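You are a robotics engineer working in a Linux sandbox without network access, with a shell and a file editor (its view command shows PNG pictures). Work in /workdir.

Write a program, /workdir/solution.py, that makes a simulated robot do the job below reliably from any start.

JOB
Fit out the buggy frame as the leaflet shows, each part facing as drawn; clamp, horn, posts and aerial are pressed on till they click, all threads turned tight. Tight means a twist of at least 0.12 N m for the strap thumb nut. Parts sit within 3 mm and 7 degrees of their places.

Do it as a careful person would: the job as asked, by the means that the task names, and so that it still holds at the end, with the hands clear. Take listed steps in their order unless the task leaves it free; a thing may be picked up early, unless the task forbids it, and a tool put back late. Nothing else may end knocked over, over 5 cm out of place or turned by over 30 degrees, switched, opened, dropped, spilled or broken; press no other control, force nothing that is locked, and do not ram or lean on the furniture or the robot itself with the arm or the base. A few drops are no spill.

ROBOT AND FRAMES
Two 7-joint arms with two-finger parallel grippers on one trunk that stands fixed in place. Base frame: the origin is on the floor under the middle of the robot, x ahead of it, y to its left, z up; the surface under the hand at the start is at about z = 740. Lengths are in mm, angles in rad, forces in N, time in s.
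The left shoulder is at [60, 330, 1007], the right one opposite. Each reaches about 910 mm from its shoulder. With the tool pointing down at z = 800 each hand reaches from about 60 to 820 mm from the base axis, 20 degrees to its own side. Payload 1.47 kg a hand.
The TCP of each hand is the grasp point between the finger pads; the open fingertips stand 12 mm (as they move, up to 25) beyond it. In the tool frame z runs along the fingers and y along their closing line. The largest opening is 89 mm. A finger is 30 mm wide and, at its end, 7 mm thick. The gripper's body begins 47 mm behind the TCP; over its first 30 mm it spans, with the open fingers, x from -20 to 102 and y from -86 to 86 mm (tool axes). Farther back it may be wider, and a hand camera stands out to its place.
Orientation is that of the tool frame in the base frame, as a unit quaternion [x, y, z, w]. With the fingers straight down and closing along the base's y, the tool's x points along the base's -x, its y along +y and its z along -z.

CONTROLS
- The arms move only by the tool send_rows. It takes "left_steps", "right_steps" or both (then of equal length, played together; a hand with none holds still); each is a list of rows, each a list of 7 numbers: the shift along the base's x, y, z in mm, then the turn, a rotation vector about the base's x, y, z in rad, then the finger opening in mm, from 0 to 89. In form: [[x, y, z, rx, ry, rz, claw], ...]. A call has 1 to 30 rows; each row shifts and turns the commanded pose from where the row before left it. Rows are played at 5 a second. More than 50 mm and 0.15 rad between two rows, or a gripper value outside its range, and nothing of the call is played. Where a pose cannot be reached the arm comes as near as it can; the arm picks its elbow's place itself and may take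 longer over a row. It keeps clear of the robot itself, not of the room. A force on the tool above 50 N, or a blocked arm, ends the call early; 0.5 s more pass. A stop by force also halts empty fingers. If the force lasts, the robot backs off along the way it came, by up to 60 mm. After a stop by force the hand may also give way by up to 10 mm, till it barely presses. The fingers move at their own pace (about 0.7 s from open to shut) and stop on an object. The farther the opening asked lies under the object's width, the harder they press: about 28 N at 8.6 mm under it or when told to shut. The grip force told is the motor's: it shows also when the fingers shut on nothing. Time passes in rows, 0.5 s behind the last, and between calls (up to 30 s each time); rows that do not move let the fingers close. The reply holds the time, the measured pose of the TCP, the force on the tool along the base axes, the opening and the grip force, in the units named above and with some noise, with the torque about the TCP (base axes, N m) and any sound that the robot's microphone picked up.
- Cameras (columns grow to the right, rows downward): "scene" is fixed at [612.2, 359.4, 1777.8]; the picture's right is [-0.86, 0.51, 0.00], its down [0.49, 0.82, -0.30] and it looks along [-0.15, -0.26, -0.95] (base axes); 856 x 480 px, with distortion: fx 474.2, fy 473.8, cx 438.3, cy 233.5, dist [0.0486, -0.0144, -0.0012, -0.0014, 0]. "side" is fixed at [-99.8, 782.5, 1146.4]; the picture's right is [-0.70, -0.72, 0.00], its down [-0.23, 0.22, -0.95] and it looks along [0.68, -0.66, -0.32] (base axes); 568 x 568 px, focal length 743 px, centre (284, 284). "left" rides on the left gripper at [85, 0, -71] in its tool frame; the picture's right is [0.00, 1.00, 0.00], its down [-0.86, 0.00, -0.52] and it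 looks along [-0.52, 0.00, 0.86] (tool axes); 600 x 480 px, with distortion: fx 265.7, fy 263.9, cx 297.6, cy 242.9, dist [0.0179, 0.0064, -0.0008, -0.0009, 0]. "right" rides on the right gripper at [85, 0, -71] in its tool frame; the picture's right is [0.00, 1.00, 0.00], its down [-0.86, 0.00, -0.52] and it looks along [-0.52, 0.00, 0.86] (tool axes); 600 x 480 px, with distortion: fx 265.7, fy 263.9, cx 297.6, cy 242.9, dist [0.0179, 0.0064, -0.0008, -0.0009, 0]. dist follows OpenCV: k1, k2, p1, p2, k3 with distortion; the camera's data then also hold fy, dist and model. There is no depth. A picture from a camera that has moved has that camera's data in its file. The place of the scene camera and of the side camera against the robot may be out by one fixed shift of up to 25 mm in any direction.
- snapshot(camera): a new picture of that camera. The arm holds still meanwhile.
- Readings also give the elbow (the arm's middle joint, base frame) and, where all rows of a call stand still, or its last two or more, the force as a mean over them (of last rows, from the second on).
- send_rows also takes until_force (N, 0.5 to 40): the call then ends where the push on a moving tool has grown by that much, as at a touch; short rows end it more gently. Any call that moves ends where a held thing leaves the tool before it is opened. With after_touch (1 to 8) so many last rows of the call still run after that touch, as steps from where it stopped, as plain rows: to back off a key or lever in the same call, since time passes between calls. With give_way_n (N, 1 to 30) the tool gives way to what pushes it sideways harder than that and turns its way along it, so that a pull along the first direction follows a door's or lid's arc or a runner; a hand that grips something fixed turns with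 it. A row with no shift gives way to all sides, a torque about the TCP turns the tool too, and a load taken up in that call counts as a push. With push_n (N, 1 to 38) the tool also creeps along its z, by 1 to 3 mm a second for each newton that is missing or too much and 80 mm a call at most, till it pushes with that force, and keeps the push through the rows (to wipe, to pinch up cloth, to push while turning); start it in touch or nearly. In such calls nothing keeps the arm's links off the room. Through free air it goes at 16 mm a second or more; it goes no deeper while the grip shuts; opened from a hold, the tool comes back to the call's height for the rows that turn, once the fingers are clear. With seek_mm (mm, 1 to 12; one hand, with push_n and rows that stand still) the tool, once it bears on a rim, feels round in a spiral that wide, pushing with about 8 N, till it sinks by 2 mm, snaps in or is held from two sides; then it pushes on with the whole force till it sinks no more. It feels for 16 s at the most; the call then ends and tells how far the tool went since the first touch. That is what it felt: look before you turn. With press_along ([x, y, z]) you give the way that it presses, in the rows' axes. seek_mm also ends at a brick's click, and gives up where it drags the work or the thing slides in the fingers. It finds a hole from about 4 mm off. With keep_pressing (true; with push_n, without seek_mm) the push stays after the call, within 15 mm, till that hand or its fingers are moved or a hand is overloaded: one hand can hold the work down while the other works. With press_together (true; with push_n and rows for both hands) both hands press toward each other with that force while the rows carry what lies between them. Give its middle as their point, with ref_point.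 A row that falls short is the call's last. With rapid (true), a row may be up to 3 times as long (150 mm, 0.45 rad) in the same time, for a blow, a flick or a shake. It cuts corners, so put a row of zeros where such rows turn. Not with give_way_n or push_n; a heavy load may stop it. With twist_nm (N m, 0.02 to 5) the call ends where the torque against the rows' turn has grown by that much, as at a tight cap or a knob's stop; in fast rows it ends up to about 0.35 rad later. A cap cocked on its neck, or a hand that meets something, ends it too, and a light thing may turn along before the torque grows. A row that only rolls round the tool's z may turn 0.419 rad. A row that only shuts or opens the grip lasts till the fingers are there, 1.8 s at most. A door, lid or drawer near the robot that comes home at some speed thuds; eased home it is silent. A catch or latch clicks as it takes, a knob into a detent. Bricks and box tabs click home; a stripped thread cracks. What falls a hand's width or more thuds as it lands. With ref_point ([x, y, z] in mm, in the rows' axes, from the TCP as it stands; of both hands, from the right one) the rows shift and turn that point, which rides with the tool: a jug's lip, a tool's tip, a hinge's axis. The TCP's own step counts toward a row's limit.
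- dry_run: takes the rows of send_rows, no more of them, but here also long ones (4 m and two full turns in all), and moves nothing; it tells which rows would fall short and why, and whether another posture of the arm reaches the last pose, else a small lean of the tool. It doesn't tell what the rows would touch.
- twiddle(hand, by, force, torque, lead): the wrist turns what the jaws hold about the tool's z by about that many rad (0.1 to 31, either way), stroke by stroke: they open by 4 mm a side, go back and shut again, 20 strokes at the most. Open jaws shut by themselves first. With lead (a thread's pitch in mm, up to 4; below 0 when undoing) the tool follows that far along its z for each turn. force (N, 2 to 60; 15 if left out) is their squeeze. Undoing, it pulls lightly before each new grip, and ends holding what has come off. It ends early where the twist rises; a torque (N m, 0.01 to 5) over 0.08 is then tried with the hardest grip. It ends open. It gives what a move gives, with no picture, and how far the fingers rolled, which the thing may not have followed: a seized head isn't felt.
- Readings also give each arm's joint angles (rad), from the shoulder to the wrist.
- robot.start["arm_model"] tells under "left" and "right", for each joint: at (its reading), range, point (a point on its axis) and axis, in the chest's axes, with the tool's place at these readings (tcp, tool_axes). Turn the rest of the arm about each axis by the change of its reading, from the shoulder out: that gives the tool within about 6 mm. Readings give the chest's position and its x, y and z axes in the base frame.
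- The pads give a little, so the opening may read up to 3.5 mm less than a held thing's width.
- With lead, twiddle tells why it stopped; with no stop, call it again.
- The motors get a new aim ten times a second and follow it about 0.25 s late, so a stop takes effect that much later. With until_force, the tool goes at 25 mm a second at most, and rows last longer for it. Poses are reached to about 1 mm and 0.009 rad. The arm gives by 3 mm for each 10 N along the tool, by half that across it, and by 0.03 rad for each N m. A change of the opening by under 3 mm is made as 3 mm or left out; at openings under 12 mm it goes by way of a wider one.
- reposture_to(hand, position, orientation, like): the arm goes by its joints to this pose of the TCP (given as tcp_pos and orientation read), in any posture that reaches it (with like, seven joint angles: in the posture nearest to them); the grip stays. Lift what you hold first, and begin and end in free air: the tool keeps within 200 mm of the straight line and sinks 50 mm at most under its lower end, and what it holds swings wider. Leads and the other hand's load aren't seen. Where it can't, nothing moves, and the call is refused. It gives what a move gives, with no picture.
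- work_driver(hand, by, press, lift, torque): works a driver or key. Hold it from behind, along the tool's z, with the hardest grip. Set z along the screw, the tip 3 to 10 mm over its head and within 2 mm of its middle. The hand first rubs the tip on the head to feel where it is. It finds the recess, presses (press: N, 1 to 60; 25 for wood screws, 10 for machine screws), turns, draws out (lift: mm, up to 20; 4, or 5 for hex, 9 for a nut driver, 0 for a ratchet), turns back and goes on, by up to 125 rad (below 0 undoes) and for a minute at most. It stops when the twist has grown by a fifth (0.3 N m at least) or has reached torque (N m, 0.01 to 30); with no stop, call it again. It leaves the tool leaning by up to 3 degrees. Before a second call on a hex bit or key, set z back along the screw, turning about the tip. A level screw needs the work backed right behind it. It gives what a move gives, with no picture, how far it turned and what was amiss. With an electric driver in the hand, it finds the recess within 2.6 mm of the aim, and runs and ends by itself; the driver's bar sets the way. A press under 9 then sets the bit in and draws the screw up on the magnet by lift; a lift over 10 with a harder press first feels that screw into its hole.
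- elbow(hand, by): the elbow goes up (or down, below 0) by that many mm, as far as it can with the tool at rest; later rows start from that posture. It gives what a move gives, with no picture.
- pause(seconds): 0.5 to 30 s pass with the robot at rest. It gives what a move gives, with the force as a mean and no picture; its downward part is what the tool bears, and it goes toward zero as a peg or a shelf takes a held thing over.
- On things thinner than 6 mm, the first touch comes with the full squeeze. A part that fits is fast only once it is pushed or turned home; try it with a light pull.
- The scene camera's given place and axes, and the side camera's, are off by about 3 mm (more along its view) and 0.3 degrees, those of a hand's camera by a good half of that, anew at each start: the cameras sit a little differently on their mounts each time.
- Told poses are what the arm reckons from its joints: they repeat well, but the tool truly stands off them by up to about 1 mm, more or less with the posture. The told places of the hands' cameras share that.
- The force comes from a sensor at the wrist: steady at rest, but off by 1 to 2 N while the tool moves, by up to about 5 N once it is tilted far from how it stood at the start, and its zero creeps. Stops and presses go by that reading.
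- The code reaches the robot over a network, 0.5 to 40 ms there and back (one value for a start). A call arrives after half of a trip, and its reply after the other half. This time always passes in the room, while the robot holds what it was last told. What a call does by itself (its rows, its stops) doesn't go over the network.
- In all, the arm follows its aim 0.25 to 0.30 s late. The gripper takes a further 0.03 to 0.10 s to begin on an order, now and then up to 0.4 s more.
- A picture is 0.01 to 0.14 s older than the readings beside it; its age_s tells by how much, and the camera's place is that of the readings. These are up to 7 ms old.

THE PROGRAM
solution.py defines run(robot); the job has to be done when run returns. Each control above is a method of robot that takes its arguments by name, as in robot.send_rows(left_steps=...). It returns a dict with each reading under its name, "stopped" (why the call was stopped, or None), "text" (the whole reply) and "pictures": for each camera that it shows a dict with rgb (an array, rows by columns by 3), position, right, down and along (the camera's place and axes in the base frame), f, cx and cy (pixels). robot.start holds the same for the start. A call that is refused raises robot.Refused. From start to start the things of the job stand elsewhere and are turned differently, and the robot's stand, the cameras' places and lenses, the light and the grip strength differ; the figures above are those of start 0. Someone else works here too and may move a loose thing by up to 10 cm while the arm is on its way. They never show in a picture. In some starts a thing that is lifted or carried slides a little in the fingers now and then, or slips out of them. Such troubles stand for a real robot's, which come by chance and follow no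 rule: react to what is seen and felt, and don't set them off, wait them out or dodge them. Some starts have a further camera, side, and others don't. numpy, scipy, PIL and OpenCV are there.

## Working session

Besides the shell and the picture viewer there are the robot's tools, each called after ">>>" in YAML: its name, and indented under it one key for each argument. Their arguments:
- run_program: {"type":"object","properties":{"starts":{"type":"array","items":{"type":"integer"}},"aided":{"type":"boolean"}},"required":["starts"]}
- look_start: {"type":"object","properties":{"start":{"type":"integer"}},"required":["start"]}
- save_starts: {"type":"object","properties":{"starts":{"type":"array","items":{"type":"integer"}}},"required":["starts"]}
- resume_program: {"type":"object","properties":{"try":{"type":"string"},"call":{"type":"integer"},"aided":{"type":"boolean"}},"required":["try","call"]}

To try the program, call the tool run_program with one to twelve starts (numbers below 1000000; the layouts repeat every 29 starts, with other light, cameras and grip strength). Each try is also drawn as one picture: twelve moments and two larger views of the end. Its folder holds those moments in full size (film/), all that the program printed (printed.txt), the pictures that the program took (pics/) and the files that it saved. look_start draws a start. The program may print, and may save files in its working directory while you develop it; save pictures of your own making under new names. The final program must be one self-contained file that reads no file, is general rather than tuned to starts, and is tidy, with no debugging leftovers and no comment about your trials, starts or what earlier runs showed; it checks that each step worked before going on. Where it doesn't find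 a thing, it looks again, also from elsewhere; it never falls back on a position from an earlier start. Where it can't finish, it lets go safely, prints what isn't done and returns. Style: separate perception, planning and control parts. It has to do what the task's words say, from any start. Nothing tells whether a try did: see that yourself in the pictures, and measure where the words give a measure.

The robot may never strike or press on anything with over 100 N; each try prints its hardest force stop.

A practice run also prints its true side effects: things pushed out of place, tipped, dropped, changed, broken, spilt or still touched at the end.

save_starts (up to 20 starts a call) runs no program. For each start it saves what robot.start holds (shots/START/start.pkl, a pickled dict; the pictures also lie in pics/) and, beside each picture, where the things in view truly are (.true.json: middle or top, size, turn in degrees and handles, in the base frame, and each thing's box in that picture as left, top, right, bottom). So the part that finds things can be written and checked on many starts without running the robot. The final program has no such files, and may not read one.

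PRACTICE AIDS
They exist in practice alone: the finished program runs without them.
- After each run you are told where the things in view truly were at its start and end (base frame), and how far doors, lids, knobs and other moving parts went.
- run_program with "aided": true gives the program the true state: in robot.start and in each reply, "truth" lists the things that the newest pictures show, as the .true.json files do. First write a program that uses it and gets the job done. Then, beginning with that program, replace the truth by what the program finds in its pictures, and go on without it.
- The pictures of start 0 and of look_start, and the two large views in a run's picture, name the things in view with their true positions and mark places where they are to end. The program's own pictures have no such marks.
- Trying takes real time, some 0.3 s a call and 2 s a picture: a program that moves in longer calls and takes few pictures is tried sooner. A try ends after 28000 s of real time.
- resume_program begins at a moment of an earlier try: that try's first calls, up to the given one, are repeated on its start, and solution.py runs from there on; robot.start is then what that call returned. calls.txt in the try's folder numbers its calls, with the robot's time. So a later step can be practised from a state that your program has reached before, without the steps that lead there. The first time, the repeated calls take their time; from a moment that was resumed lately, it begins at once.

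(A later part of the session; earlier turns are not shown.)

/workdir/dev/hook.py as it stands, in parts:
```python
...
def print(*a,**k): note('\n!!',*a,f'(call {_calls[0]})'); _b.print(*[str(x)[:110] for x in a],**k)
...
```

```bash
cd /workdir; cat dev/src/a_geometry.py dev/src/b_models.py
```

```text
"""Fits out the buggy frame as its leaflet shows.

The file has five parts: geometry, the models of the things, perception (finding things in
the hand cameras' pictures), planning (grips, postures and ways) and control (the job itself).
Lengths are in mm, angles in rad; a pose is a 4 x 4 matrix.
"""
import contextlib
import copy
import functools
import heapq
import itertools
from dataclasses import dataclass, field

import cv2
import numpy as np
from scipy.spatial.transform import Rotation

# ======================================================================================
# Geometry
# ======================================================================================

X, Y, Z = np.eye(3)


def unit(v):
    v = np.asarray(v, float)
    return v / np.maximum(np.linalg.norm(v, axis=-1, keepdims=True), 1e-12)


def turn(rotvec):
    return Rotation.from_rotvec(rotvec).as_matrix()


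def rotvec_of(matrix):
    return Rotation.from_matrix(matrix).as_rotvec()


def pose(position=(0, 0, 0), axes=None):
    result = np.eye(4)
    result[:3, 3] = position
    if axes is not None:
        result[:3, :3] = axes
    return result


def flat_pose(x, y, z, yaw=0.0):
    return pose((x, y, z), turn(Z * yaw))


def inverse(p):
    return np.linalg.inv(p)


def carry(p, points):
    """The points, given in the axes of pose p, in the axes that p is given in."""
    return np.asarray(points, float) @ p[:3, :3].T + p[:3, 3]


def shifted(p, by):
    return pose(p[:3, 3] + by, p[:3, :3])


def turned(p, rotvec, about):
    rotation = turn(rotvec)
    return pose(about + rotation @ (p[:3, 3] - about), rotation @ p[:3, :3])


def yaw_of(p):
    return np.arctan2(p[1, 0] - p[0, 1], p[0, 0] + p[1, 1])


def angle_between(a, b):
    """The angle of the turn that takes pose a to pose b."""
    return np.arccos(np.clip((np.trace(a[:3, :3].T @ b[:3, :3]) - 1) / 2, -1, 1))


def wrapped(angle, period=2 * np.pi):
    return (angle + period / 2) % period - period / 2


@dataclass
class Solid:
    """A convex solid between two like outlines; its edges are looked for if it is sharp."""
    colour: str
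    bottom: np.ndarray
    top: np.ndarray
    sharp: bool = True


def slab(colour, outline, low, high, axis=2, sharp=True):
    rings = [np.insert(np.array(outline, float), axis, level, axis=1) for level in (low, high)]
    return Solid(colour, *rings, sharp=sharp)


def box(colour, x0, x1, y0, y1, z0, z1, sharp=True):
    return slab(colour, [(x0, y0), (x1, y0), (x1, y1), (x0, y1)], z0, z1, sharp=sharp)


def rod(colour, start, end, radius, end_radius=None, sides=20, sharp=True):
    along = unit(np.subtract(end, start))
    first = unit(np.cross(Y if abs(along[1]) < 0.9 else X, along))
    angles = np.arange(sides) * 2 * np.pi / sides
    ring = np.outer(np.cos(angles), first) + np.outer(np.sin(angles), np.cross(along, first))
    ring *= 2 / (1 + np.cos(np.pi / sides))
    return Solid(colour, start + ring * radius, end + ring * (end_radius or radius), sharp)


def peg(colour, x, y, low, high, radius, end_radius=None, sides=20, sharp=True):
    return rod(colour, (x, y, low), (x, y, high), radius, end_radius, sides, sharp)


def mirrored(half):
    """An outline from its half on one side of the first axis."""
    return list(half) + [(a, -b) for a, b in reversed(half) if b]


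class Shape:
    """A rigid set of convex solids, with points spread along its edges and over its faces."""

    def __init__(self, solids, spacing=2.0, rounding=0.0):
        self.solids, self.rounding = solids, rounding  # the radius that the edges of its thicker solids have
        self.corners = np.vstack([np.vstack([s.bottom, s.top]) for s in solids])
        self.middle = (self.corners.min(0) + self.corners.max(0)) / 2
        self.radius = np.linalg.norm(self.corners - self.middle, axis=1).max()
        self.planes = [self._planes(s) for s in solids]
        rings = [np.vstack([s.bottom, s.top]) for s in solids]
        self.lows = np.array([r.min(0) for r in rings])
        self.highs = np.array([r.max(0) for r in rings])
        self.colours = np.array([COLOUR_NAMES.index(s.colour) for s in solids])
        self._spread_edges(spacing)
        self._spread_skin(1.5 * spacing)
        self.grain = np.clip(np.sqrt(len(self.skin)) * spacing / 35, 0.7, 6)

    @staticmethod
    def _planes(solid):
        """Outward normals and offsets: the sides first, then the bottom and the top."""
        bottom, top = solid.bottom, solid.top
        sides = np.cross(np.roll(bottom, -1, 0) - bottom, top - bottom)
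        cap = np.cross(bottom - bottom[0], np.roll(bottom, -1, 0) - bottom[0]).sum(0)
        normals = unit(np.vstack([sides, cap, cap]))
        anchors = np.vstack([bottom, bottom[0], top[0]])
        inside = (bottom.mean(0) + top.mean(0)) / 2
        normals *= np.sign(((anchors - inside) * normals).sum(1))[:, None]
        return normals, (anchors * normals).sum(1)

    def _spread_edges(self, spacing):
        rows = [np.zeros((0, 13))]
        for index, (solid, (normals, _)) in enumerate(zip(self.solids, self.planes)):
            count = len(solid.bottom) if solid.sharp else 0
            for i in range(count):
                j = (i + 1) % count
                for a, b, other in ((solid.bottom[i], solid.bottom[j], count),
                                    (solid.top[i], solid.top[j], count + 1),
                                    (solid.bottom[i], solid.top[i], (i - 1) % count)):
                    length = np.linalg.norm(b - a)
                    if length > 0.5:
                        n = max(1, int(length / spacing))
                        points = a + np.outer((np.arange(n) + 0.5) / n, b - a)
                        rest = np.r_[(b - a) / length, normals[i], normals[other], index]
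                        rows.append(np.hstack([points, np.tile(rest, (n, 1))]))
        rows = np.vstack(rows)
        self.edge_points, self.edge_runs = rows[:, 0:3], rows[:, 3:6]
        self.edge_faces = rows[:, 6:9], rows[:, 9:12]
        self.edge_solids = rows[:, 12].astype(int)

    def _spread_skin(self, spacing):
        points, normals, colours = [], [], []
        for solid, (faces, _), colour in zip(self.solids, self.planes, self.colours):
            count = len(solid.bottom)
            patches = [(solid.bottom[i - 1], solid.bottom[i], solid.top[i - 1], solid.top[i],
                        faces[(i - 1) % count]) for i in range(count)]
            for ring, face in ((solid.bottom, faces[-2]), (solid.top, faces[-1])):
                patches += [(ring[i], ring[i + 1], ring[-i - 1], ring[-i - 2], face)
                            for i in range((count - 1) // 2)]
            for a, b, c, d, face in patches:
                n = int(max(np.linalg.norm(b - a), np.linalg.norm(d - c)) / spacing) + 1
                m = int(max(np.linalg.norm(c - a), np.linalg.norm(d - b)) / spacing) + 1
                u, v = [g.reshape(-1, 1) for g in np.meshgrid((np.arange(n) + 0.5) / n,
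                                                              (np.arange(m) + 0.5) / m)]
                points.append((a + u * (b - a)) * (1 - v) + (c + u * (d - c)) * v)
                normals.append(np.tile(face, (n * m, 1)))
                colours.append(np.full(n * m, colour))
        points, normals, colours = np.vstack(points), np.vstack(normals), np.hstack(colours)
        cells = np.hstack([np.floor(points / spacing), np.round(normals), colours[:, None]])
        keep = np.unique(cells, axis=0, return_index=True)[1]
        keep = keep[self.distance(points[keep] + 0.03 * normals[keep], 0.1) > 0]
        self.skin, self.skin_normals, self.skin_colours = points[keep], normals[keep], colours[keep]

    def distance(self, points, within):
        """How far each point lies outside the shape (a little less at corners), up to within."""
        result = np.full(len(points), float(within))
        if len(points):
            near = np.all((self.lows - within < points.max(0)) & (self.highs + within > points.min(0)), 1)
            for index in np.flatnonzero(near):
                normals, offsets = self.planes[index]
                result = np.minimum(result, (points @ normals.T - offsets).max(1))
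        return result

    def cast(self, origin, rays):
        """For each ray from origin the distance to the first solid met, and that solid."""
        depth, which = np.full(len(rays), np.inf), np.full(len(rays), -1)
        to = (self.lows + self.highs) / 2 - origin
        reach = ((self.highs - self.lows) ** 2).sum(1) / 4
        near = (to ** 2).sum(1) - np.maximum(rays @ to.T, 0) ** 2 < reach
        for index in np.flatnonzero(near.any(0)):
            some = np.flatnonzero(near[:, index])
            normals, offsets = self.planes[index]
            slope = rays[some] @ normals.T
            at = (offsets - normals @ origin) / np.where(np.abs(slope) < 1e-9, 1e-9, slope)
            enter = np.where(slope <= -1e-9, at, -np.inf).max(1)
            leave = np.where(slope > -1e-9, at, np.inf).min(1)
            first = (enter < leave) & (enter > 0) & (enter < depth[some])
            depth[some[first]], which[some[first]] = enter[first], index
        return depth, which


# ======================================================================================
# Models of the things
# ======================================================================================

# Each colour as it looks in even light, and how much darker and brighter it may be lit.
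PALETTE = {
    "table": ((170, 150, 115), 0.5, 1.4), "black": ((58, 57, 55), 0.3, 1.7),
    "plate": ((130, 135, 137), 0.55, 1.2), "steel": ((175, 175, 172), 0.4, 1.5),
    "white": ((185, 182, 173), 0.6, 1.4), "red": ((175, 45, 42), 0.4, 1.5),
    "green": ((52, 112, 58), 0.45, 1.6), "orange": ((190, 102, 42), 0.5, 1.4),
    "purple": ((105, 68, 145), 0.35, 1.5), "yellow": ((185, 150, 42), 0.45, 1.4),
    "blue": ((42, 92, 160), 0.4, 1.5), "lime": ((160, 170, 45), 0.5, 1.4),
    "brass": ((165, 120, 50), 0.5, 1.4), "board": ((140, 105, 70), 0.55, 1.2),
    "hole": ((20, 20, 20), 0.0, 3.0), "finger": ((35, 34, 32), 0.3, 1.7),
}
GREYS = ("black", "plate", "steel", "white")
VIVID = ("red", "green", "orange", "purple", "blue")
COLOUR_NAMES = list(PALETTE)
COLOURS = np.array([colour for colour, _, _ in PALETTE.values()], float)
# Colour steps are weighed so that a change of hue counts for more than a shadow.
_SHADE = unit(COLOURS[0])
CONTRAST = 2.0 * np.eye(3) - 1.3 * np.outer(_SHADE, _SHADE)


def block(colour, x, y, length, width, low, high, sharp=True):
    return box(colour, x - length / 2, x + length / 2, y - width / 2, y + width / 2, low, high, sharp)


def walls(colour, x, y, length, width, low, high, thick=2.5):
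    """Four walls round a pocket of the given inner size."""
    return [wall for side in (0.5, -0.5) for wall in (
        block(colour, x, y + side * (width + thick), length + 2 * thick, thick, low, high),
        block(colour, x + side * (length + thick), y, thick, width, low, high))]


def chamfered(a, b, cut):
    return mirrored([(a, b - cut), (a - cut, b), (cut - a, b), (-a, b - cut)])


def hole(x, y, level, radius):
    return peg("hole", x, y, level - 0.1, level + 0.1, radius, sides=12)


def frame_solids():
    """The buggy frame: x points to its front, z is the height over the table."""
    solids = [slab("plate", mirrored([(106.6, 18), (95.6, 56), (71.6, 73), (-91, 73), (-111, 58)]), 0, 3.3),
              box("plate", -150, 165, -20, 20, 0, 3.3, sharp=False),
              slab("black", mirrored([(200, 40), (176, 44), (160, 20.3)]), 0, 3.3),
              rod("blue", (-107, 0, 8.8), (107, 0, 8.8), 2.2),
              block("blue", -107.8, 37.6, 3.6, 36.8, 3.3, 40.2),
              block("green", -12, 36, 29.6, 27.6, 3.3, 3.6),
              block("orange", 30, 36, 21.8, 25.6, 3.3, 3.6),
              block("purple", 73, 36, 35.8, 15.4, 3.3, 3.6),
              peg("black", 58, 63, 3.3, 11.6, 6.4), peg("black", 58, 63, 11.6, 18.2, 2.1)]
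    for x, y, length, width, top in ((-66, 38, 51.5, 37.5, 11.6), (-12, 36, 35.5, 33.5, 9.8),
                                     (30, 36, 27.5, 31.5, 9.8), (73, 36, 41.5, 21.5, 9.8),
                                     (0, -38, 133.5, 47.5, 10.9), (-66, 12, 17.3, 9, 10.3),
                                     (-66, 64, 17.3, 9, 10.3)):
        solids += walls("black", x, y, length, width, 3.3, top)
    for end in (1, -1):
        axle = 128.5 * end
        solids += [peg("black", 78 * end, -38, 3.3, 27.2, 4.35), peg("steel", 78 * end, -38, 27.2, 39.2, 2.5),
                   peg("steel", 186, 28 * end, 3.3, 35, 2.5), block("black", axle, 0, 44, 38.2, 3.3, 29.1)]
        solids += walls("black", axle, 0, 6.5, 31.5, 29.1, 37.9)
        for side in (1, -1):
            solids += [peg("steel", axle + k * 15.1, side * 12.1, 29.1, 31.3, 2.3, sides=12) for k in (1, -1)]
            solids += [slab("black", [(axle + dx, side * y) for dx, y in ((-23, 20), (23, 20), (9, 82), (-9, 82))],
                            4, 28, sharp=False),
                       rod("blue", (axle, side * 82, 16), (axle, side * 97, 16), 6, sharp=False)]
    return solids


def stay_solids(colour, height):
    wing = [(16, 11.5), (42, height - 11.4), (42, height - 2.6), (39.4, height)]
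    return [block(colour, 0, 0, 5, 30, 0, 11.5),
            slab(colour, wing + [(-y, z) for y, z in reversed(wing)], -2.5, 2.5, axis=0)]


LEAFLET_HEIGHT, LEAFLET_SLOPE = 300, 1.9


def leaflet_shape(right, left):
    """A leaflet on its stand: it leans back along x from its lower edge."""
    top = LEAFLET_HEIGHT / LEAFLET_SLOPE
    return Shape([slab("white", [(0, 0), (top, 0), (top, LEAFLET_HEIGHT)], right, left, axis=1, sharp=False)], 40)


@dataclass
class Kind:
    """A sort of thing: how it looks, how it may lie, and where it can be pinched.

    rests are the directions that may point down; the first ones, as many as usual tells, are to be
    expected. It looks the same in so many turns about its z (ROUND for any). A pinch is a point,
    a closing line and a width; the spare ones serve where it has fallen over.
    """
    solids: list
    key: str
    rests: list
    turns: int = 1
    pinches: list = ()
    spares: list = ()
    spacing: float = 1.5
    usual: int = 1
    rounding: float = 0.0

    def shape(self):
        return Shape(self.solids, self.spacing, self.rounding)

    def variants(self, place):
        return [place @ flat_pose(0, 0, 0, 2 * np.pi * k / self.turns) for k in range(self.turns)]

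    def tipped(self, down, towards):
        """Directions from a rest's towards another one that, pointing down, let it fall back on that rest."""
        axis = np.cross(unit(down), towards)
        ways = turn(np.outer(np.arange(6) * 0.2, unit(axis))) @ unit(down)
        heights = ((self.shape.corners - self.shape.skin.mean(0)) @ ways.T).max(0)
        rising = np.cumprod(np.diff(heights) > 0) * (np.linalg.norm(axis) > 0.1)
        return [ways[k] for k in (2, 4) if rising[k]]

    def resting(self, down, x, y, level, yaw):
        """Its pose with that direction down and its middle over x, y."""
        axes = turn(Z * yaw) @ Rotation.align_vectors([-Z], [down])[0].as_matrix()
        middle = axes @ self.shape.middle
        return pose((x - middle[0], y - middle[1], level - (self.shape.corners @ axes[2]).min()), axes)


ROUND = 24
KINDS = {
    "frame": Kind(frame_solids(), "plate", [-Z], spacing=2.0),
    "rack": Kind([block("board", 0, 0, 108, 220, 0, 8)], "board", [-Z], 2, spacing=2.0),
    "cradle": Kind([block("board", 0, 0, 82, 62, 0, 8)], "board", [-Z], 2, spacing=2.0),
    "servo": Kind([block("purple", 0, 0, 40, 20, 0, 25.6), block("black", 0, 0, 40, 20, 25.6, 35),
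                   peg("black", 10, 0, 35, 37.7, 6.4), peg("brass", 10, 0, 37.7, 40.7, 2.5, sides=12),
                   peg("brass", 10, 0, 40.7, 43.3, 2.5, 1, sides=12)],
                  "purple", [-Z, Y, -Y, X, -X], 1, [((0, 0, 22), Y, 20), ((0, 0, 22), X, 40)]),
    "receiver": Kind([block("orange", 0, 0, 26, 30, 0, 18)]
                     + [block("black", x, y, 2.9, 6.9, 18, 18.1)
                        for x in (-7.5, -2.5, 2.5, 7.5) for y in (9.5, -9.5)],
                     "orange", [-Z, Y, X, Z], 2, [((0, 0, 15.5), Y, 30), ((0, 0, 15.5), X, 26)],
                     [((0, 0, 4), Y, 30), ((0, 0, 4), X, 26)], rounding=1.3),
    "controller": Kind([block("green", 0, 0, 34, 32, 0, 16.5)]
                       + [block("steel", 0, 4.06 * k, 28, 1.5, 16.5, 23) for k in range(-3, 4)],
                       "green", [-Z, Y, X, Z], 2, [((0, 0, 15.5), Y, 32), ((0, 0, 15.5), X, 34)],
                       [((0, 0, 5), Y, 32), ((0, 0, 5), X, 34)], rounding=0.4),
    "motor": Kind([peg("steel", 0, 0, -24.5, 16, 18, sides=32), peg("red", 0, 0, 16, 24.5, 18, sides=32),
                   peg("brass", 0, 0, -37.5, -30.5, 5.5, sides=12)],
                  "steel", [-X, Z], ROUND, [((0, 0, 0), Y, 36)], rounding=0.9),
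    "pack": Kind([block("yellow", 0, 0, 119.4, 46, 0, 23), block("black", 0, 0, 99.6, 29.8, 23, 23.1)]
                 + [block("black", x, 0, 6.3, 46, 0, 23) for x in (62.85, -62.85)],
                 "yellow", [-Z, Y, Z, X], 2, [((0, 0, 17), Y, 46)],
                 [((0, 0, 11.5), Z, 23), ((-30, 0, 17), Y, 46), ((-30, 0, 6), Y, 46), ((-30, 0, 11.5), Z, 23)],
                 rounding=0.8),
    "horn": Kind([peg("red", 0, 0, 0, 12.3, 6.9, sides=24), box("red", -3, 3, -24.6, -5, 7.7, 11.9),
                  peg("steel", 0, 0, 12.3, 13.8, 2.2, sides=10, sharp=False),
                  peg("steel", 0, -20.8, 11.9, 16.5, 1.9, sides=8, sharp=False), hole(0, 0, 0, 3.3)],
                 "red", [(1, -0.156, 0), (-1, -0.156, 0), -Z, (0, -0.4, -0.917), (0, -0.16, 1)], 1,
                 [((0, 0, 10), X, 13.9), ((-1.3, -8.8, 9.8), (0.154, 0.988, 0), 31.8),
                  ((1.3, -8.8, 9.8), (-0.154, 0.988, 0), 31.8), ((0, 0, 6.9), Z, 13.8)],
                 [((0, 0, 3), X, 13.9)], spacing=1.0, usual=3, rounding=0.5),
    "clamp": Kind([block("yellow", 0, 0, 15.6, 59.6, 37.6, 45.7)]
                  + [block("yellow", 0, y, 15.6, 7.6, 0.3, 37.6) for y in (26, -26)],
                  "yellow", [X, -Z, Z, Y], 2,
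                  [((0, 0, 34), Y, 59.6), ((0, 0, 41), X, 15.6), ((0, 0, 41.6), Z, 8.1)],
                  [((0, 0, 18), Y, 59.6), ((-4, 0, 22), Y, 59.6)]),
    "buffer": Kind([slab("black", mirrored([(22.8, 8), (19, 25.6), (8.9, 44.9), (-7.1, 61.8), (-18, 61.8)]), 0, 17.8),
                    hole(0, 28, 17.8, 3.5), hole(0, -28, 17.8, 3.5)],
                   "black", [-Z, -X], 1, [((2.4, 0, 10), X, 40.8)], [((16, 0, 8.9), Z, 17.8)]),
    "strap": Kind([slab("white", chamfered(88, 9, 4), 0, 5.2), block("white", 0, 0, 51, 7.2, 5.2, 17.5),
                   hole(78, 0, 5.2, 3), hole(-78, 0, 5.2, 3)],
                  "white", [-Z, (0, 1, 0.44), Z], 2, [((0, 0, 14.5), Y, 7.2), ((0, 0, 14.5), X, 51)],
                  [((44, -7, 2.6), Z, 5.2), ((0, 0, 2.6), Y, 18)]),
    "brace": Kind([slab("white", chamfered(12, 45, 5), 0, 4.2), block("white", 0, 0, 7, 26.8, 4.2, 15.5),
                   hole(0, 28, 4.2, 3.5), hole(0, -28, 4.2, 3.5)],
                  "white", [-Z, (1, 0, 0.75), Z], 2, [((0, 0, 13.4), X, 7), ((0, 0, 13.4), Y, 26.8)],
                  [((-9, 32, 2.1), Z, 4.2), ((0, 0, 2.1), X, 24)]),
    "nut": Kind([peg("red", 0, 0, 3, 11.5, 10.9, sides=28), peg("red", 0, 0, 0, 3, 7), hole(0, 0, 11.5, 2.8),
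                 hole(0, 0, 0, 2.8)], "red", [-Z, Z, X], ROUND, [((0, 0, 7.5), Y, 21.8)],
                [((0, 0, 3.5), Y, 21.8)], spacing=1.0),
    "tall stay": Kind(stay_solids("blue", 52), "blue", [-Z, X], 2, [((0, 0, 40), X, 5)], [((-2.5, 0, 45), Y, 84)]),
    "short stay": Kind(stay_solids("red", 38), "red", [-Z, X], 2, [((0, 0, 27), X, 5)], [((-2.5, 0, 31), Y, 84)]),
    "post": Kind([peg("black", 0, 0, 0, 16.6, 6.9), peg("black", 0, 0, 16.6, 20, 6.9, 3.45),
                  peg("black", 0, 0, 20, 55.3, 3.45, sides=16), peg("black", 0, 0, 55.3, 59.5, 3.45, 2, sides=16)],
                 "black", [-Z, (1, 0, 0.09)], ROUND, [((0, 0, 32), Y, 6.9)], spacing=1.0),
    "aerial": Kind([peg("lime", 0, 0, 0, 17, 6.2), peg("lime", 0, 0, 17, 21, 6.2, 1.5),
                    peg("lime", 0, 0, 21, 89.6, 1.5, sides=12), peg("black", 0, 0, 89.6, 96.7, 2.4, sides=12)],
                   "lime", [-Z, (1, 0, 0.048)], ROUND, [((0, 0, 33), Y, 3)], spacing=1.0),
}


SPLINE = (10, 0, 37.7)
STAYS = ("tall stay", "short stay")
RACKED = STAYS + ("post", "aerial")


@dataclass
class Step:
    """A part's seat in the frame's axes, how far it slides in, and how it is made fast.

    A part with a crown is pressed on that point by the shut fingers, any other one on its shoulder.
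    """
    name: str
    seat: np.ndarray
    entry: float
    fastening: str = None
    crown: tuple = None


STEPS = [
    Step("servo", pose((73, 36, 3.9)), 6.2),
    Step("receiver", pose((30, 36, 3.9)), 6.2),
    Step("controller", pose((-12, 36, 3.9)), 6.2),
    Step("motor", pose((-66, 38, 21.7), np.array([Z, -Y, X]).T), 8.0),
    Step("pack", pose((0, -38, 3.9)), 7.3),
    Step("horn", pose((83, 36, 41.6)), 5.6, "click", (0, 0, 13)),
    Step("clamp", pose((-66, 38, 3.9)), 6.5, "click", (0, 0, 45.7)),
    Step("buffer", pose((186, 0, 3.9)), 31.2),
    Step("strap", pose((0, -38, 27.3)), 12.0),
    Step("brace", pose((186, 0, 21.8)), 13.3),
    Step("nut", pose((78, -38, 32.7)), 7.0, "thread"),
    Step("nut", pose((-78, -38, 32.7)), 7.0, "thread"),
    Step("tall stay", pose((-128.5, 0, 29.9)), 8.2),
    Step("short stay", pose((128.5, 0, 29.9)), 8.2),
    Step("post", pose((186, 28, 26.7)), 8.4, "click"),
    Step("post", pose((186, -28, 26.7)), 8.4, "click"),
    Step("aerial", pose((58, 63, 11.6)), 6.6, "click"),
]


def finger_outline(half_width, tip, cut):
    return [(-half_width, -38), (half_width, -38), (half_width, tip - cut), (half_width - cut, tip),
            (cut - half_width, tip), (-half_width, tip - cut)]


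# A finger has its origin at the tip of its pad's face; a knuckle swings about the x axis.
FINGER = Shape([slab("finger", finger_outline(14.4, -1.8, 1.7), -0.1, 1.9, axis=1),
                slab("finger", finger_outline(15.9, -0.7, 2.4), 1.9, 6.7, axis=1),
                box("finger", -7.9, 7.9, 6.7, 13.6, -45, -9.1)], 1.5)
LINK = Shape([slab("finger", [(4, -39), (15, -39), (44, -70), (40, -80), (20, -66), (4, -50)], -8, 8, axis=0,
                   sharp=False)], 4.0)
KNUCKLE = Shape([box("finger", -15, 15, 0, 62, -7, 7, sharp=False)], 4.0)
PALM = Shape([Solid("white", *[np.array([(x, 50, z), (x, -50, z), (-x, -50, z), (-x, 50, z)], float)
                               for x, z in ((24, -48), (38, -100))], sharp=False)], 4.0)
CASING = Shape([box("white", -40, 40, -48, 48, -185, -100, sharp=False),
                box("black", -56, -30, -17, 17, -121, -83, sharp=False),
                slab("black", [(102, -61), (70, -78), (30, -130), (36, -150), (118, -88)], -19, 19, axis=1,
                     sharp=False)], 5.0)


def fingertip(opening):
    """How far the fingertips stand beyond the TCP."""
    return np.sqrt(55 ** 2 - (opening / 2 - 8.95) ** 2) - 29.6


def gripper_bodies(tool, opening):
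    """The two fingers, then the rest of the gripper that its own camera sees."""
    sides = [tool, tool @ flat_pose(0, 0, 0, np.pi)]
    tips = [side @ pose((0, opening / 2, fingertip(opening))) for side in sides]
    swing = pose((0, 20, -74.5), turn(X * np.arccos((opening / 2 - 8.95) / 55)))
    return ([(FINGER, tip) for tip in tips] + [(LINK, tip) for tip in tips]
            + [(KNUCKLE, side @ swing) for side in sides] + [(PALM, tool)])


def merged(bodies):
    """One shape from several bodies (shape, pose)."""
    return Shape([Solid(s.colour, carry(place, s.bottom), carry(place, s.top), s.sharp)
                  for shape, place in bodies for s in shape.solids], 1.5)
```

```bash
cd /workdir; cat dev/src/c_vision.py; cat dev/hook.py; cat dev/x_drop.py; cat dev/ed.py; cat dev/lg.sh
```

```text
# ======================================================================================
# Perception
# ======================================================================================

class Camera:
    """A hand's camera: where it sits on the tool, and how it shows the table's colour."""

    def __init__(self):
        self.mount = pose((85, 0, -70.7), turn(-0.5433 * Y) @ turn(np.pi / 2 * Z))
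        self.table = np.array([157.0, 140.0, 108.0])
        self.window = 0.13

    def balanced(self, rgb):
        """The picture with the table top brought to its usual colour."""
        some = rgb[:440:4, ::4].reshape(-1, 3) + 1.0
        off = np.abs(some / some[:, 1:2] - self.table / self.table[1]).max(1)
        table = some[(off < self.window) & (some[:, 1] > 70)]
        if len(table) > 300:
            brightness = np.median(table[:, 1])
            if self.window > 0.1:
                self.table, self.window = np.median(table, 0), 0.05
            self.table = self.table * brightness / self.table[1]
        return (rgb * (COLOURS[0] / self.table)).astype(np.float32)

    def calibrate(self, views):
        """Finds the camera's true place from the outline of the open fingers in its views."""
        fingers = merged(gripper_bodies(np.eye(4), np.mean([view.opening for view in views])))
        still = [copy.copy(view) for view in views]
        for view in still:
            view.place = self.mount
        fit = fit_pose(fingers, np.eye(4), still, (2.5, 2.5, 2.5, 0.003, 0.003, 0.003),
                       pivot=self.mount[:3, 3], reach=14)
        self.mount = inverse(fit.place) @ self.mount
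        for view in views:
            view.place = view.tool @ self.mount
        return fit


def colour_distance(rgb, name):
    """How far pixels are from a colour of the palette, allowing for shade and, if it is vivid, for sheen."""
    colour, darkest, brightest = PALETTE[name]
    colour, sheen = np.float32(colour), 0
    if name in VIVID:
        pale = 1 - colour * colour.sum() / (colour @ colour)
        sheen = np.clip(rgb @ (pale / (pale @ pale)), 0, 50)
        rgb = rgb - sheen[..., None]
    miss = rgb - np.clip(rgb @ (colour / (colour @ colour)), darkest, brightest)[..., None] * colour
    return np.sqrt(np.einsum("ijk,ijk->ij", miss, miss)) + 0.2 * sheen


class View:
    """One picture of a hand's camera, with that camera's place and the gripper before it."""

    def __init__(self, picture, camera, tool, opening):
        self.rgb = camera.balanced(np.asarray(picture["rgb"]))
        self.focal = np.array([picture["f"], picture.get("fy", picture["f"])])
        self.centre = np.array([picture["cx"], picture["cy"]])
        self.lens = np.array(picture.get("dist", np.zeros(5)), float)
        self.tool = tool
        self.place = self.tool @ camera.mount
        self.opening = opening
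        self.gripper = gripper_bodies(self.tool, opening)

    @property
    def eye(self):
        return self.place[:3, 3]

    def project(self, points):
        local = (points - self.eye) @ self.place[:3, :3]
        depth = np.maximum(local[..., 2], 1.0)
        x, y = local[..., 0] / depth, local[..., 1] / depth
        k1, k2, p1, p2, k3 = self.lens
        r2 = np.minimum(x * x + y * y, 3.0)
        radial = 1 + r2 * (k1 + r2 * (k2 + r2 * k3))
        bent = np.stack([x * radial + 2 * p1 * x * y + p2 * (r2 + 2 * x * x),
                         y * radial + 2 * p2 * x * y + p1 * (r2 + 2 * y * y)], -1)
        return bent * self.focal + self.centre

    def rays(self, pixels):
        plain = ((np.asarray(pixels, float) - self.centre) / self.focal).reshape(-1, 1, 2)
        plain = cv2.undistortPoints(plain, np.eye(3), self.lens).reshape(-1, 2)
        return unit(np.c_[plain, np.ones(len(plain))]) @ self.place[:3, :3].T

    def on_level(self, pixels, height):
        rays = self.rays(pixels)
        return self.eye + rays * ((height - self.eye[2]) / np.minimum(rays[:, 2], -1e-3))[:, None]

    def holds(self, pixels, margin=2):
        size = np.array(self.rgb.shape[1::-1])
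        return np.all((pixels >= margin) & (pixels <= size - 1 - margin), -1)

    def sample(self, pixels, image=None, mode=cv2.INTER_CUBIC):
        pixels = np.asarray(pixels, np.float32)
        return cv2.remap(self.rgb if image is None else image, pixels[..., 0], pixels[..., 1], mode,
                         borderMode=cv2.BORDER_REPLICATE)

    def covered(self, bodies, margin, colours=PALETTE):
        """The pixels that these colours of the bodies (shape, pose) cover, and so many more round them."""
        mask = np.zeros(self.rgb.shape[:2], np.uint8)
        for shape, place in bodies:
            for solid in shape.solids:
                corners = carry(place, np.vstack([solid.bottom, solid.top]))
                corners = corners[(corners - self.eye) @ self.place[:3, 2] > 3]
                if len(corners) and solid.colour in colours:
                    hull = cv2.convexHull(np.clip(self.project(corners), -9999, 9999).astype(np.int32))
                    cv2.fillConvexPoly(mask, hull, 1)
        return cv2.dilate(mask, np.ones((2 * margin + 1,) * 2, np.uint8)).astype(np.float32)

    def open(self):
        """1 where the picture shows the room, 0 where it shows the gripper."""
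        return np.pad(1 - self.covered(self.gripper, 3)[1:-1, 1:-1], 1)

    def _matches(self):
        smooth = cv2.GaussianBlur(self.rgb, (0, 0), 0.6)
        distances = [colour_distance(smooth, name) for name in PALETTE]
        nearest, softness = functools.reduce(np.minimum, distances), 3 + 0.045 * smooth.max(-1)
        return {name: np.uint8(255 * np.exp((nearest - distance) / softness))
                for name, distance in zip(PALETTE, distances)}

    def match(self, name):
        """How much each pixel looks like a colour of the palette, from 0 to 1."""
        return self._matches[name] * np.float32(1 / 255)

    def read(self, image, points):
        """The values of an image of this view at a grid of points in the room."""
        return self.sample(self.project(points), image, cv2.INTER_LINEAR)


def cast(bodies, origin, rays):
    """First hits of rays on bodies (shape, pose): distance, colour and the body's number."""
    depth = np.full(len(rays), np.inf)
    colour, body = np.zeros(len(rays), int), np.full(len(rays), -1)
    for index, (shape, place) in enumerate(bodies):
        to = carry(place, shape.middle) - origin
        if (to @ to - np.maximum(rays @ to, 0) ** 2 < shape.radius ** 2).any():
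            hit, solid = shape.cast(carry(inverse(place), origin), rays @ place[:3, :3])
            first = hit < depth
            depth[first], colour[first], body[first] = hit[first], shape.colours[solid[first]], index
    return depth, colour, body


class Outline:
    """The points of a shape's outline that a view shows, and the colour step across each."""

    def __init__(self, view, shape, place, others, most=700):
        eye = carry(inverse(place), view.eye)
        fronts = [((eye - shape.edge_points) * face).sum(1) > 0 for face in shape.edge_faces]
        chosen = np.flatnonzero(fronts[0] != fronts[1])
        chosen = chosen[view.holds(view.project(carry(place, shape.edge_points[chosen])), 4)]
        if len(chosen) > 2 * most:
            chosen = chosen[np.linspace(0, len(chosen) - 1, 2 * most).astype(int)]
        local = shape.edge_points[chosen]
        points, runs = carry(place, local), shape.edge_runs[chosen] @ place[:3, :3].T
        pixels = view.project(points)
        along = unit(view.project(points + 0.1 * runs) - pixels)
        across = np.c_[along[:, 1], -along[:, 0]]
        sights = unit(points - view.eye)
        outward = unit(np.cross(runs, sights))
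        bulge = (shape.edge_faces[0][chosen] + shape.edge_faces[1][chosen]) @ place[:3, :3].T
        outward *= np.sign((outward * bulge).sum(1))[:, None]
        across *= np.sign(((view.project(points + 0.1 * outward) - pixels) * across).sum(1))[:, None]
        distance = np.linalg.norm(points - view.eye, axis=1)
        pixel = (distance / view.focal[0])[:, None]
        rays = [unit(points + side * pixel * outward - view.eye) for side in (-0.3, 0.3, -1.2, 1.6)]
        depth, colour, body = [a.reshape(4, -1) for a in
                               cast([(shape, place)] + list(others), view.eye, np.vstack(rays))]
        keep = ((body[0] == 0) & (colour[0] == shape.colours[shape.edge_solids[chosen]])
                & (depth[0] > distance - 2.5) & (depth[1] > distance - 1.5)
                & (colour[0] == colour[2]) & (colour[1] == colour[3]))
        step = (COLOURS[colour[0]] - COLOURS[colour[1]]) @ CONTRAST.T
        size = np.linalg.norm(step, axis=1)
        keep &= size > 25
        rounding = shape.rounding * ((shape.highs - shape.lows).min(1) > 5)[shape.edge_solids[chosen]]
        inset = rounding * np.maximum(2 * (outward * bulge).sum(1) / (bulge * bulge).sum(1) - 1, 0)
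        points -= inset[:, None] * outward
        self.view, self.across = view, across[keep]
        self.local, self.pixels = carry(inverse(place), points[keep]), view.project(points[keep])
        self.filter = (step[keep] / size[keep, None] ** 2) @ CONTRAST
        self.size = size[keep]

    def strengths(self, reach):
        """How well the picture shows each colour step, at half pixels across the outline."""
        steps = np.arange(-2 * reach - 2, 2 * reach + 3) / 2
        along = np.c_[-self.across[:, 1], self.across[:, 0]]
        line = self.pixels[:, None] + steps[:, None] * self.across[:, None]
        colours = sum(self.view.sample(line + side * along[:, None]) for side in (-0.8, 0, 0.8)) / 3
        profile = np.einsum("nsc,nc->ns", colours, self.filter)
        return (profile[:, :-4] + profile[:, 1:-3] - profile[:, 3:-1] - profile[:, 4:]) / 2

    def offsets(self, strengths, expected, window):
        """The place of the best step near the expected one, and how much it can be trusted."""
        reach = (strengths.shape[1] - 1) / 4
        steps = np.arange(strengths.shape[1]) / 2 - reach
        peaks = np.zeros_like(strengths)
        inner = strengths[:, 1:-1]
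        peaks[:, 1:-1] = np.where((inner > strengths[:, :-2]) & (inner >= strengths[:, 2:]), inner, 0)
        best = (peaks * np.exp(-0.5 * ((steps - expected[:, None]) / window) ** 2)).argmax(1)
        best = np.clip(best, 1, len(steps) - 2)
        rows = np.arange(len(best))
        left, mid, right = (strengths[rows, best + k] for k in (-1, 0, 1))
        fine = np.clip(0.5 * (left - right) / np.minimum(left - 2 * mid + right, -1e-6), -1, 1)
        height = peaks[rows, best]
        trust = np.clip((height - 0.08) / 0.2, 0, 1) * np.clip(height * self.size / 25, 0, 1)
        return steps[best] + fine / 2, trust

    def slopes(self, place, pivot, axes):
        """Pixels across the outline for each mm along, and each rad about, the given axes."""
        points = carry(place, self.local)
        base = self.view.project(points)
        pull = np.stack([((self.view.project(points + 0.01 * a) - base) * self.across).sum(1) * 100
                         for a in np.eye(3)], 1)
        return np.hstack([pull @ axes, np.cross(points - pivot, pull) @ axes])


@dataclass
class Fit:
    place: np.ndarray
    share: float = 0.0  # of the outline that was found where the pose puts it
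    count: int = 0      # outline points in view


def fit_pose(shape, start, views, freedom, others=(), axes=np.eye(3), pivot=None, reach=8, slack=0.0):
    """Moves a shape till its outline lies on the edges in the views.

    freedom says how far it may be off along (mm) and about (rad) the three axes, slack by how many
    pixels each view may be off. others holds, for each view, the bodies that may hide it or lie behind it.
    """
    freedom = np.maximum(np.r_[freedom, [slack] * 2 * len(views)], 1e-6)
    pivot = shape.middle if pivot is None else pivot
    views = [copy.copy(view) for view in views]
    place, moved, fit = start, np.zeros(len(freedom)), Fit(start)
    for stage_reach, window in ((reach, 2.0), (4, 1.5), (3, 1.2), (3, 1.0)):
        about = carry(place, pivot)
        outlines = [Outline(v, shape, place, o) for v, o in zip(views, others or [()] * len(views))]
        slopes = [np.hstack([o.slopes(place, about, axes), np.kron(own, o.across)])
                  for o, own in zip(outlines, np.eye(len(views))) if len(o.local)]
        outlines = [o for o in outlines if len(o.local)]
        if sum(len(o.local) for o in outlines) < 8:
            return Fit(place)
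        strengths = [o.strengths(stage_reach) for o in outlines]
        jacobian = np.vstack(slopes)
        step = np.zeros(len(freedom))
        if stage_reach > 4:
            step = best_step(np.vstack(strengths), jacobian, freedom, stage_reach)
        for _ in range(5):
            found = [o.offsets(s, j @ step, window) for o, s, j in zip(outlines, strengths, slopes)]
            offset, trust = (np.hstack(a) for a in zip(*found))
            miss = offset - jacobian @ step
            weight = trust / (1 + (miss / (0.5 * window)) ** 2) ** 2
            weight *= 4 / (1 + len(weight) / 150)
            normal = jacobian.T @ (jacobian * weight[:, None]) + np.diag(freedom ** -2)
            step = np.linalg.solve(normal, jacobian.T @ (weight * offset) - moved / freedom ** 2)
        moved += step
        place = shifted(turned(place, axes @ step[3:6], about), axes @ step[:3])
        for view, shift in zip(views, step[6:].reshape(-1, 2)):
            view.centre = view.centre + shift
        found = (trust > 0.3) & (np.abs(offset - jacobian @ step) < 1.0)
        fit = Fit(place, found.mean(), len(found))
    return fit


def best_step(strengths, jacobian, freedom, reach):
    """Of a grid of small moves, the one that brings most of the outline onto its edges."""
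    if len(strengths) > 300:
        some = np.linspace(0, len(strengths) - 1, 300).astype(int)
        strengths, jacobian = strengths[some], jacobian[some]
    scaled = jacobian * freedom
    _, sizes, ways = np.linalg.svd(scaled / np.sqrt(len(scaled)), full_matrices=False)
    spans = np.minimum(2 * sizes[:3], 0.7 * reach)
    ticks = [np.linspace(-s, s, 2 * int(s / 0.7) + 1) * (s >= 0.7) / max(size, 1e-9)
             for s, size in zip(spans, sizes)]
    grid = np.stack(np.meshgrid(*ticks), -1).reshape(-1, 3) @ ways[:3]
    at = np.rint(2 * (grid @ scaled.T + reach)).astype(int)
    padded = np.pad(np.clip(strengths, 0, 0.45), ((0, 0), (1, 1)))
    scores = padded[np.arange(len(strengths)), np.clip(at + 1, 0, padded.shape[1] - 1)].mean(1)
    return grid[np.argmax(scores * (1 - 0.02 * (grid ** 2).sum(1)))] * freedom




# ---- dev hook (not part of the final program)
import pickle as _pk, traceback as _tb, time as _time, builtins as _b
np.set_printoptions(suppress=True,linewidth=200)
_looks=[]; _job=[]; _log=open('log.txt','w'); _calls=[0]
def note(*a,end='\n'): _b.print(*a,end=end,file=_log,flush=True)
def print(*a,**k): note('\n!!',*a,f'(call {_calls[0]})'); _b.print(*[str(x)[:110] for x in a],**k)
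def note_fit(name,fit,before,near):
    change=fit.place@inverse(before)
    note(f"{name} {fit.share:.2f}/{fit.count}",*(carry(change,near)-near).round(1),"|",*np.degrees(rotvec_of(change[:3,:3])).round(1),end="; ")
def brief(r): return ' / '.join(l for l in r['text'].split('\n') if not l.startswith(('left_','right_','chest','clock','truth','left joints','right joints')))[:500]
_TRUE={'servo':'steering servo','receiver':'receiver','controller':'speed controller','motor':'buggy motor','pack':'drive pack','horn':'servo horn','clamp':'motor clamp','buffer':'front buffer','strap':'pack strap','brace':'buffer brace','nut':'strap thumb nut','tall stay':'tall blue damper stay','short stay':'short red damper stay','post':'body post'}
_truth=[[]]
def true_places(job,thing):
    T=[t for t in _truth[0] if t['name']==_TRUE.get(thing.name)]
    if not T: return ''
    t=min(T,key=lambda t:np.linalg.norm(thing.middle-t['centre']))
    c=carry(thing.place,thing.kind.shape.corners); tilt=np.degrees(np.arccos(np.clip(thing.place[2,2],-1,1)))
    return f"TRUE {(t['centre']-thing.middle).round(1)} tilt {t.get('tilt')}/{tilt:.0f} yaw {t['yaw']}/{np.degrees(yaw_of(thing.place)):.0f}"
class _Counting:
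    def __init__(s,robot,start): s._r=robot; s.start=start; s.Refused=robot.Refused
    def __getattr__(s,name):
        f=getattr(s._r,name)
        def g(**k):
            _calls[0]+=1
            r=f(**k)
            if r.get('truth'): _truth[0]=r['truth']
            if r.get('heard') and r['heard']!='snap': note(f'[call {_calls[0]} heard {r["heard"]}]')
            if r.get('stopped') and not any(w in r['stopped'] for w in ('as much as was asked','it sank and bears','torque asked')): note(f'[call {_calls[0]} {name} stopped: {r["stopped"]}]')
            return r
        return g
def _state(hand):
    sc=_job[0].scene
    return dict(things=[(t.name,t.place.copy(),t.score,t.seated) for t in sc.things] if sc else [],
                held=sc.things.index(hand.thing) if hand.thing else None,hold=None if hand.hold is None else hand.hold.copy())
_look=Hand.look
def _hlook(self):
    cam=copy.copy(self.camera)
    v=_look(self)
    _looks.append(dict(side=self.side,mount=cam.mount,table=cam.table,window=cam.window,opening=self.opening,tool=self.tool,angles=self.angles,before=_state(self),truth=_truth[0]))
    note(f'#{len(_looks)-1}',end=' ')
    return v
Hand.look=_hlook
_play=Hand.play
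def _hplay(self,*a,**k):
    if _looks and 'after' not in _looks[-1]: _looks[-1]['after']=_state(_job[0].hands[_looks[-1]['side']])
    return _play(self,*a,**k)
Hand.play=_hplay
def _scene_dict(sc): return dict({k:v for k,v in sc.__dict__.items() if k!='things'},leaflets=[(a.lows[0,1],a.highs[0,1],p) for a,p in sc.leaflets]) if sc else None
def _plain(r): return {k:v for k,v in r.items() if k!='pictures'}
_init=Job.__init__
_saved=_pk.load(open(RESUME,'rb')) if RESUME else None
def _jinit(self,robot):
    _init(self,_Counting(robot,_saved['start'] if _saved else robot.start)); _job.append(self)
Job.__init__=_jinit
def _checkpoint(job,label):
    hands={s:dict(cam=h.camera.__dict__,reply=_plain(h.reply),parked=h.parked,claw=h.claw) for s,h in job.hands.items()}
    _pk.dump(dict(start=_plain(job.robot.start),calls=_calls[0],scene=_scene_dict(job.scene),hands=hands,done=_done,
                  things=[(t.name,t.place,t.score,t.seated) for t in job.scene.things]),open(f'state{label}.pkl','wb'))
    note(f'<<state{label} call {_calls[0]} clock {max(h.reply["clock"] for h in job.hands.values())} real {_time.time()-_t0:.0f} cpu {_time.process_time():.0f}>>')
_done=[]; _t0=_time.time()
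_survey=Job.survey
def _hsurvey(self):
    if not _saved:
        _survey(self); note('missing',self.scene.missing()); return _checkpoint(self,'S')
    _calls[0]=_saved['calls']; _done.extend(_saved['done'])
    self.scene=Scene.__new__(Scene); self.scene.__dict__.update(_saved['scene']); self.scene.leaflets=[(leaflet_shape(a,b),p) for a,b,p in self.scene.leaflets]; self.scene.things=[Thing(*t) for t in _saved['things']]
    for t in self.scene.things: t.place=pose(t.place[:3,3],Rotation.from_matrix(t.place[:3,:3]).as_matrix())
    for s,h in self.hands.items():
        d=_saved['hands'][s]; h.camera.__dict__.update(d['cam']); h.read(d['reply']); h.parked,h.claw=d['parked'],d['claw']
Job.survey=_hsurvey
_fit=Job.fit
def _hfit(self,step):
    i=[k for k,s in enumerate(STEPS) if s is step][0]
    if (i in _done and self.fitted(step)) or (ONLY is not None and i not in ONLY): return
    _fit(self,step); _done.append(i); _checkpoint(self,i)
Job.fit=_hfit
_run=run
def run(robot):
    try: _run(robot)
    except Exception: note(_tb.format_exc()); _b.print(_tb.format_exc()[-300:])
    finally:
        if _looks and 'after' not in _looks[-1]: _looks[-1]['after']=_state(_job[0].hands[_looks[-1]['side']])
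        _pk.dump((_looks,_scene_dict(_job[0].scene),_plain(_job[0].robot.start)),open('looks.pkl','wb'))

_follow=Hand.follow; _dropped=set(); _cur=[None]; _rng=np.random.default_rng(int(_time.time()*1e3)%100000); _failed=set()
def _f2(self,tools,claw=None):
    if self.thing and len(tools)>9 and _cur[0] in DROP and _cur[0] not in _dropped:
        _dropped.add(_cur[0]); k=int(_rng.integers(2,len(tools)-2)); th=self.thing
        self.play(tools[:k]); self.thing=None
        self.play(tools[k:k+1]*3,89); th.place=self.tool@self.hold; note('\nDROPPED',th.name,th.middle.round()); self.play(tools[k:k+1]*2,0); self.thing=th; self.play([self.tool])
    _follow(self,tools,claw)
Hand.follow=_f2
DROP=set(_rng.choice([0,1,2,3,4,5,6,7,8,9,10,11,14,15,16],6,replace=False))|{int(_rng.choice([12,13]))}
_NEED={5:0,6:3,8:4,9:7,10:8,11:8,14:9,15:9}
_hf=Job.fit
def _hf2(self,step):
    i=_cur[0]=[k for k,s in enumerate(STEPS) if s is step][0]
    if _NEED.get(i) in _failed: _failed.add(i); return
    try: _hf(self,step)
    except Mishap as m:
        print('FAILED',m); _failed.add(i); self.withdraw(); _checkpoint(self,i)
Job.fit=_hf2
_rc=Job.recheck
Job.recheck=lambda self,step: self.fitted(step) and _rc(self,step)
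M='dev/src/b_models.py'; S='dev/src/d_search.py'; P='dev/src/e_planning.py'; C='dev/src/f_control.py'; V='dev/src/c_vision.py'; G='dev/src/a_geometry.py'
def sub(p,a,b,n=1):
    s=open(p).read(); assert s.count(a)>=1,(p,a); assert n==0 or s.count(a)==1,('many',a); open(p,'w').write(s.replace(a,b))
def span(p,a,b,new):
    s=open(p).read(); assert s.count(a)==1,(s.count(a),a); i=s.index(a); j=s.index(b,i+1); open(p,'w').write(s[:i]+new+s[j:])
# lg.sh RUN from to : the log between two steps, short
f=$(ls -d /workdir/runs/*start$1 | tail -1)/log.txt
awk -v a="<<state$2 " -v b="<<state$3 " 'index($0,a){p=1} p{print} index($0,b){exit}' $f | grep -v '^ease\|^$' | sed -E 's/ \/ stopped in row.*as was asked.*//; s/slid [^;]*; //; s/ \| [^;]*;/;/g; s/\/0 / /' | cut -c1-${W:-200}
```

```bash
cd /workdir; ls runs/036_start146 | head -30; sed -n 1,40p runs/036_start146/log.txt | cut -c1-260; sed -n 1,5p runs/036_start146/calls.txt | cut -c1-300
```

```text
calls.txt
film
film.png
log.txt
looks.pkl
pics
printed.txt
solution.py
state0.pkl
state1.pkl
state12.pkl
state13.pkl
state16.pkl
state2.pkl
state3.pkl
state4.pkl
state7.pkl
stateS.pkl
#0 #1 #2 #3 #4 #5 #6 #7 #8 #9 #10 #11 missing []
<<stateS call 34 clock 64.1 real 124 cpu 28>>
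#12 lying 0.59/0 -3.0 -0.8 -0.1 | 0.0 -0.0 1.2; TRUE [ 0.7 -0.1  0.4] tilt 0/0 yaw -55.0/-54
== servo: right w20.0 last True square True cost 0.0 t=94.6 [0, 0] grip 20.0 False
#13 held 0.55/132 -0.4 -0.1 -0.0 | -0.3 0.5 -0.0; TRUE [ 1.5 -0.8 -0.3] tilt 0/1 yaw -54.0/-54

DROPPED servo [551. -47. 821.]

!! servo: the servo slipped out of the fingers (call 47)
#14 hunted servo [554. -32. 753.] 0.35
#15 #16 studied 0.59 TRUE [-0.1  0.3  0.6] tilt 90/90 yaw 171.0/-157
#17 #18 studied 0.61/0 -0.1 0.1 -0.0 | 0.0 0.0 -0.1; TRUE [0.  0.2 0.6] tilt 90/90 yaw 171.0/-157
#19 lying 0.44/0 -0.6 0.5 -0.0 | -0.0 -0.0 0.7; TRUE [ 0.6 -0.3  0.6] tilt 90/90 yaw 171.0/-156
== servo: right w37.5 last False square False cost 9.6 t=143.7 [5, 5] grip 31.1 False
#20 held 0.16/130 0.8 0.1 -0.0 | 0.0 1.1 0.0; TRUE [ 0.  -2.5  2.5] tilt 98/90 yaw 67.0/-156
#21 held 0.10/132 -0.6 0.9 0.0 | 0.1 -0.3 0.4; TRUE [5.2 2.3 1.1] tilt 85/90 yaw 34.0/-0
short [ 369. -119.  784.] [ 0.06  0.06 -1.  ] [ 376. -118.  795.] 0.04 [ 0.22 -0.01  0.37  2.68  0.03  0.35 -0.22] 

!! servo: the right hand fell short (call 79)
short [ 369. -119.  806.] [ 0.06  0.06 -1.  ] [ 365. -119.  798.] 0.02 [ 0.22 -0.03  0.38  2.66  0.07  0.44 -0.25] 

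!! servo: the right hand fell short (call 82)
#22     review: nut has moved
held 0.02/131 0.4 0.1 0.0 | 0.0 -0.5 0.0; TRUE [4.  7.4 0.4] tilt 84/90 yaw 64.0/45

!! servo: the servo slipped out of the fingers (call 87)
#23 hunted servo [377. -90. 760.] 0.37
#24 #25 studied 0.7 TRUE [ 0.1 -0.5 -0.1] tilt 90/89 yaw 117.0/49
#26 #27 studied 0.65/0 -0.2 -0.1 -0.0 | 0.0 -0.0 0.3; TRUE [ 0.4 -0.5 -0.1] tilt 90/89 yaw 117.0/50
#28 lying 0.59/0 -0.3 -0.5 0.0 | -0.0 -0.0 -0.4; TRUE [ 0.7  0.1 -0.1] tilt 90/89 yaw 117.0/49
== servo: left w20.0 last False square True cost 8.0 t=204.0 [43, 50] missed by [-18.3  -0.7  19.2]

!! servo: the fingers missed the servo (call 114)
#29 hunted servo [389. -70. 750.] 0.42
#30 #31 studied 0.72 TRUE [ 0.4 -1.2  1.1] tilt 89/89 yaw 118.0/51
#32 #33 studied 0.70/0 0.1 -0.3 0.0 | -0.0 -0.0 0.0; TRUE [ 0.2 -0.9  1. ] tilt 89/89 yaw 118.0/51
#34 lying 0.73/0 0.3 -0.1 -0.1 | -0.0 -0.0 0.9; TRUE [-0.1 -0.8  1.1] tilt 89/89 yaw 118.0/52
== servo: left w20.0 last False square True cost 9.0 t=228.8 [28, 70] missed by [-10.8   3.1  20.6]

!! servo: the fingers missed the servo (call 136)
1 1.2 s elbow
2 7.8 s send_rows
3 12.5 s send_rows
4 13.7 s elbow
5 15.4 s send_rows
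```

```bash
cd /workdir; sed -n 62,80p runs/036_start146/calls.txt; cat > solution.py <<'EOF'
def run(robot):
    r=robot.start
    print(r['right_contact_force'],r['right_opening'],r['right_tcp_pos'])
    for k in range(6):
        r=robot.send_rows(right_steps=[[0,0,4,0,0,0,0],[0,0,0,0,0,0,0]])
        print(r['right_contact_force'],r['right_torque'],r['right_opening'],r['right_tcp_pos'])
EOF
```

```text
62 123.9 s snapshot
63 124.8 s dry_run
64 130.1 s send_rows
65 130.2 s dry_run
66 134.5 s send_rows
67 134.5 s snapshot
68 142.1 s dry_run
69 143.7 s send_rows
70 143.7 s snapshot
71 145.5 s send_rows
72 148.4 s send_rows
73 154.1 s send_rows
74 155.7 s send_rows
75 155.7 s snapshot
76 156.0 s dry_run
77 161.5 s send_rows
78 161.5 s snapshot
79 162.7 s send_rows
80 163.7 s pause
```

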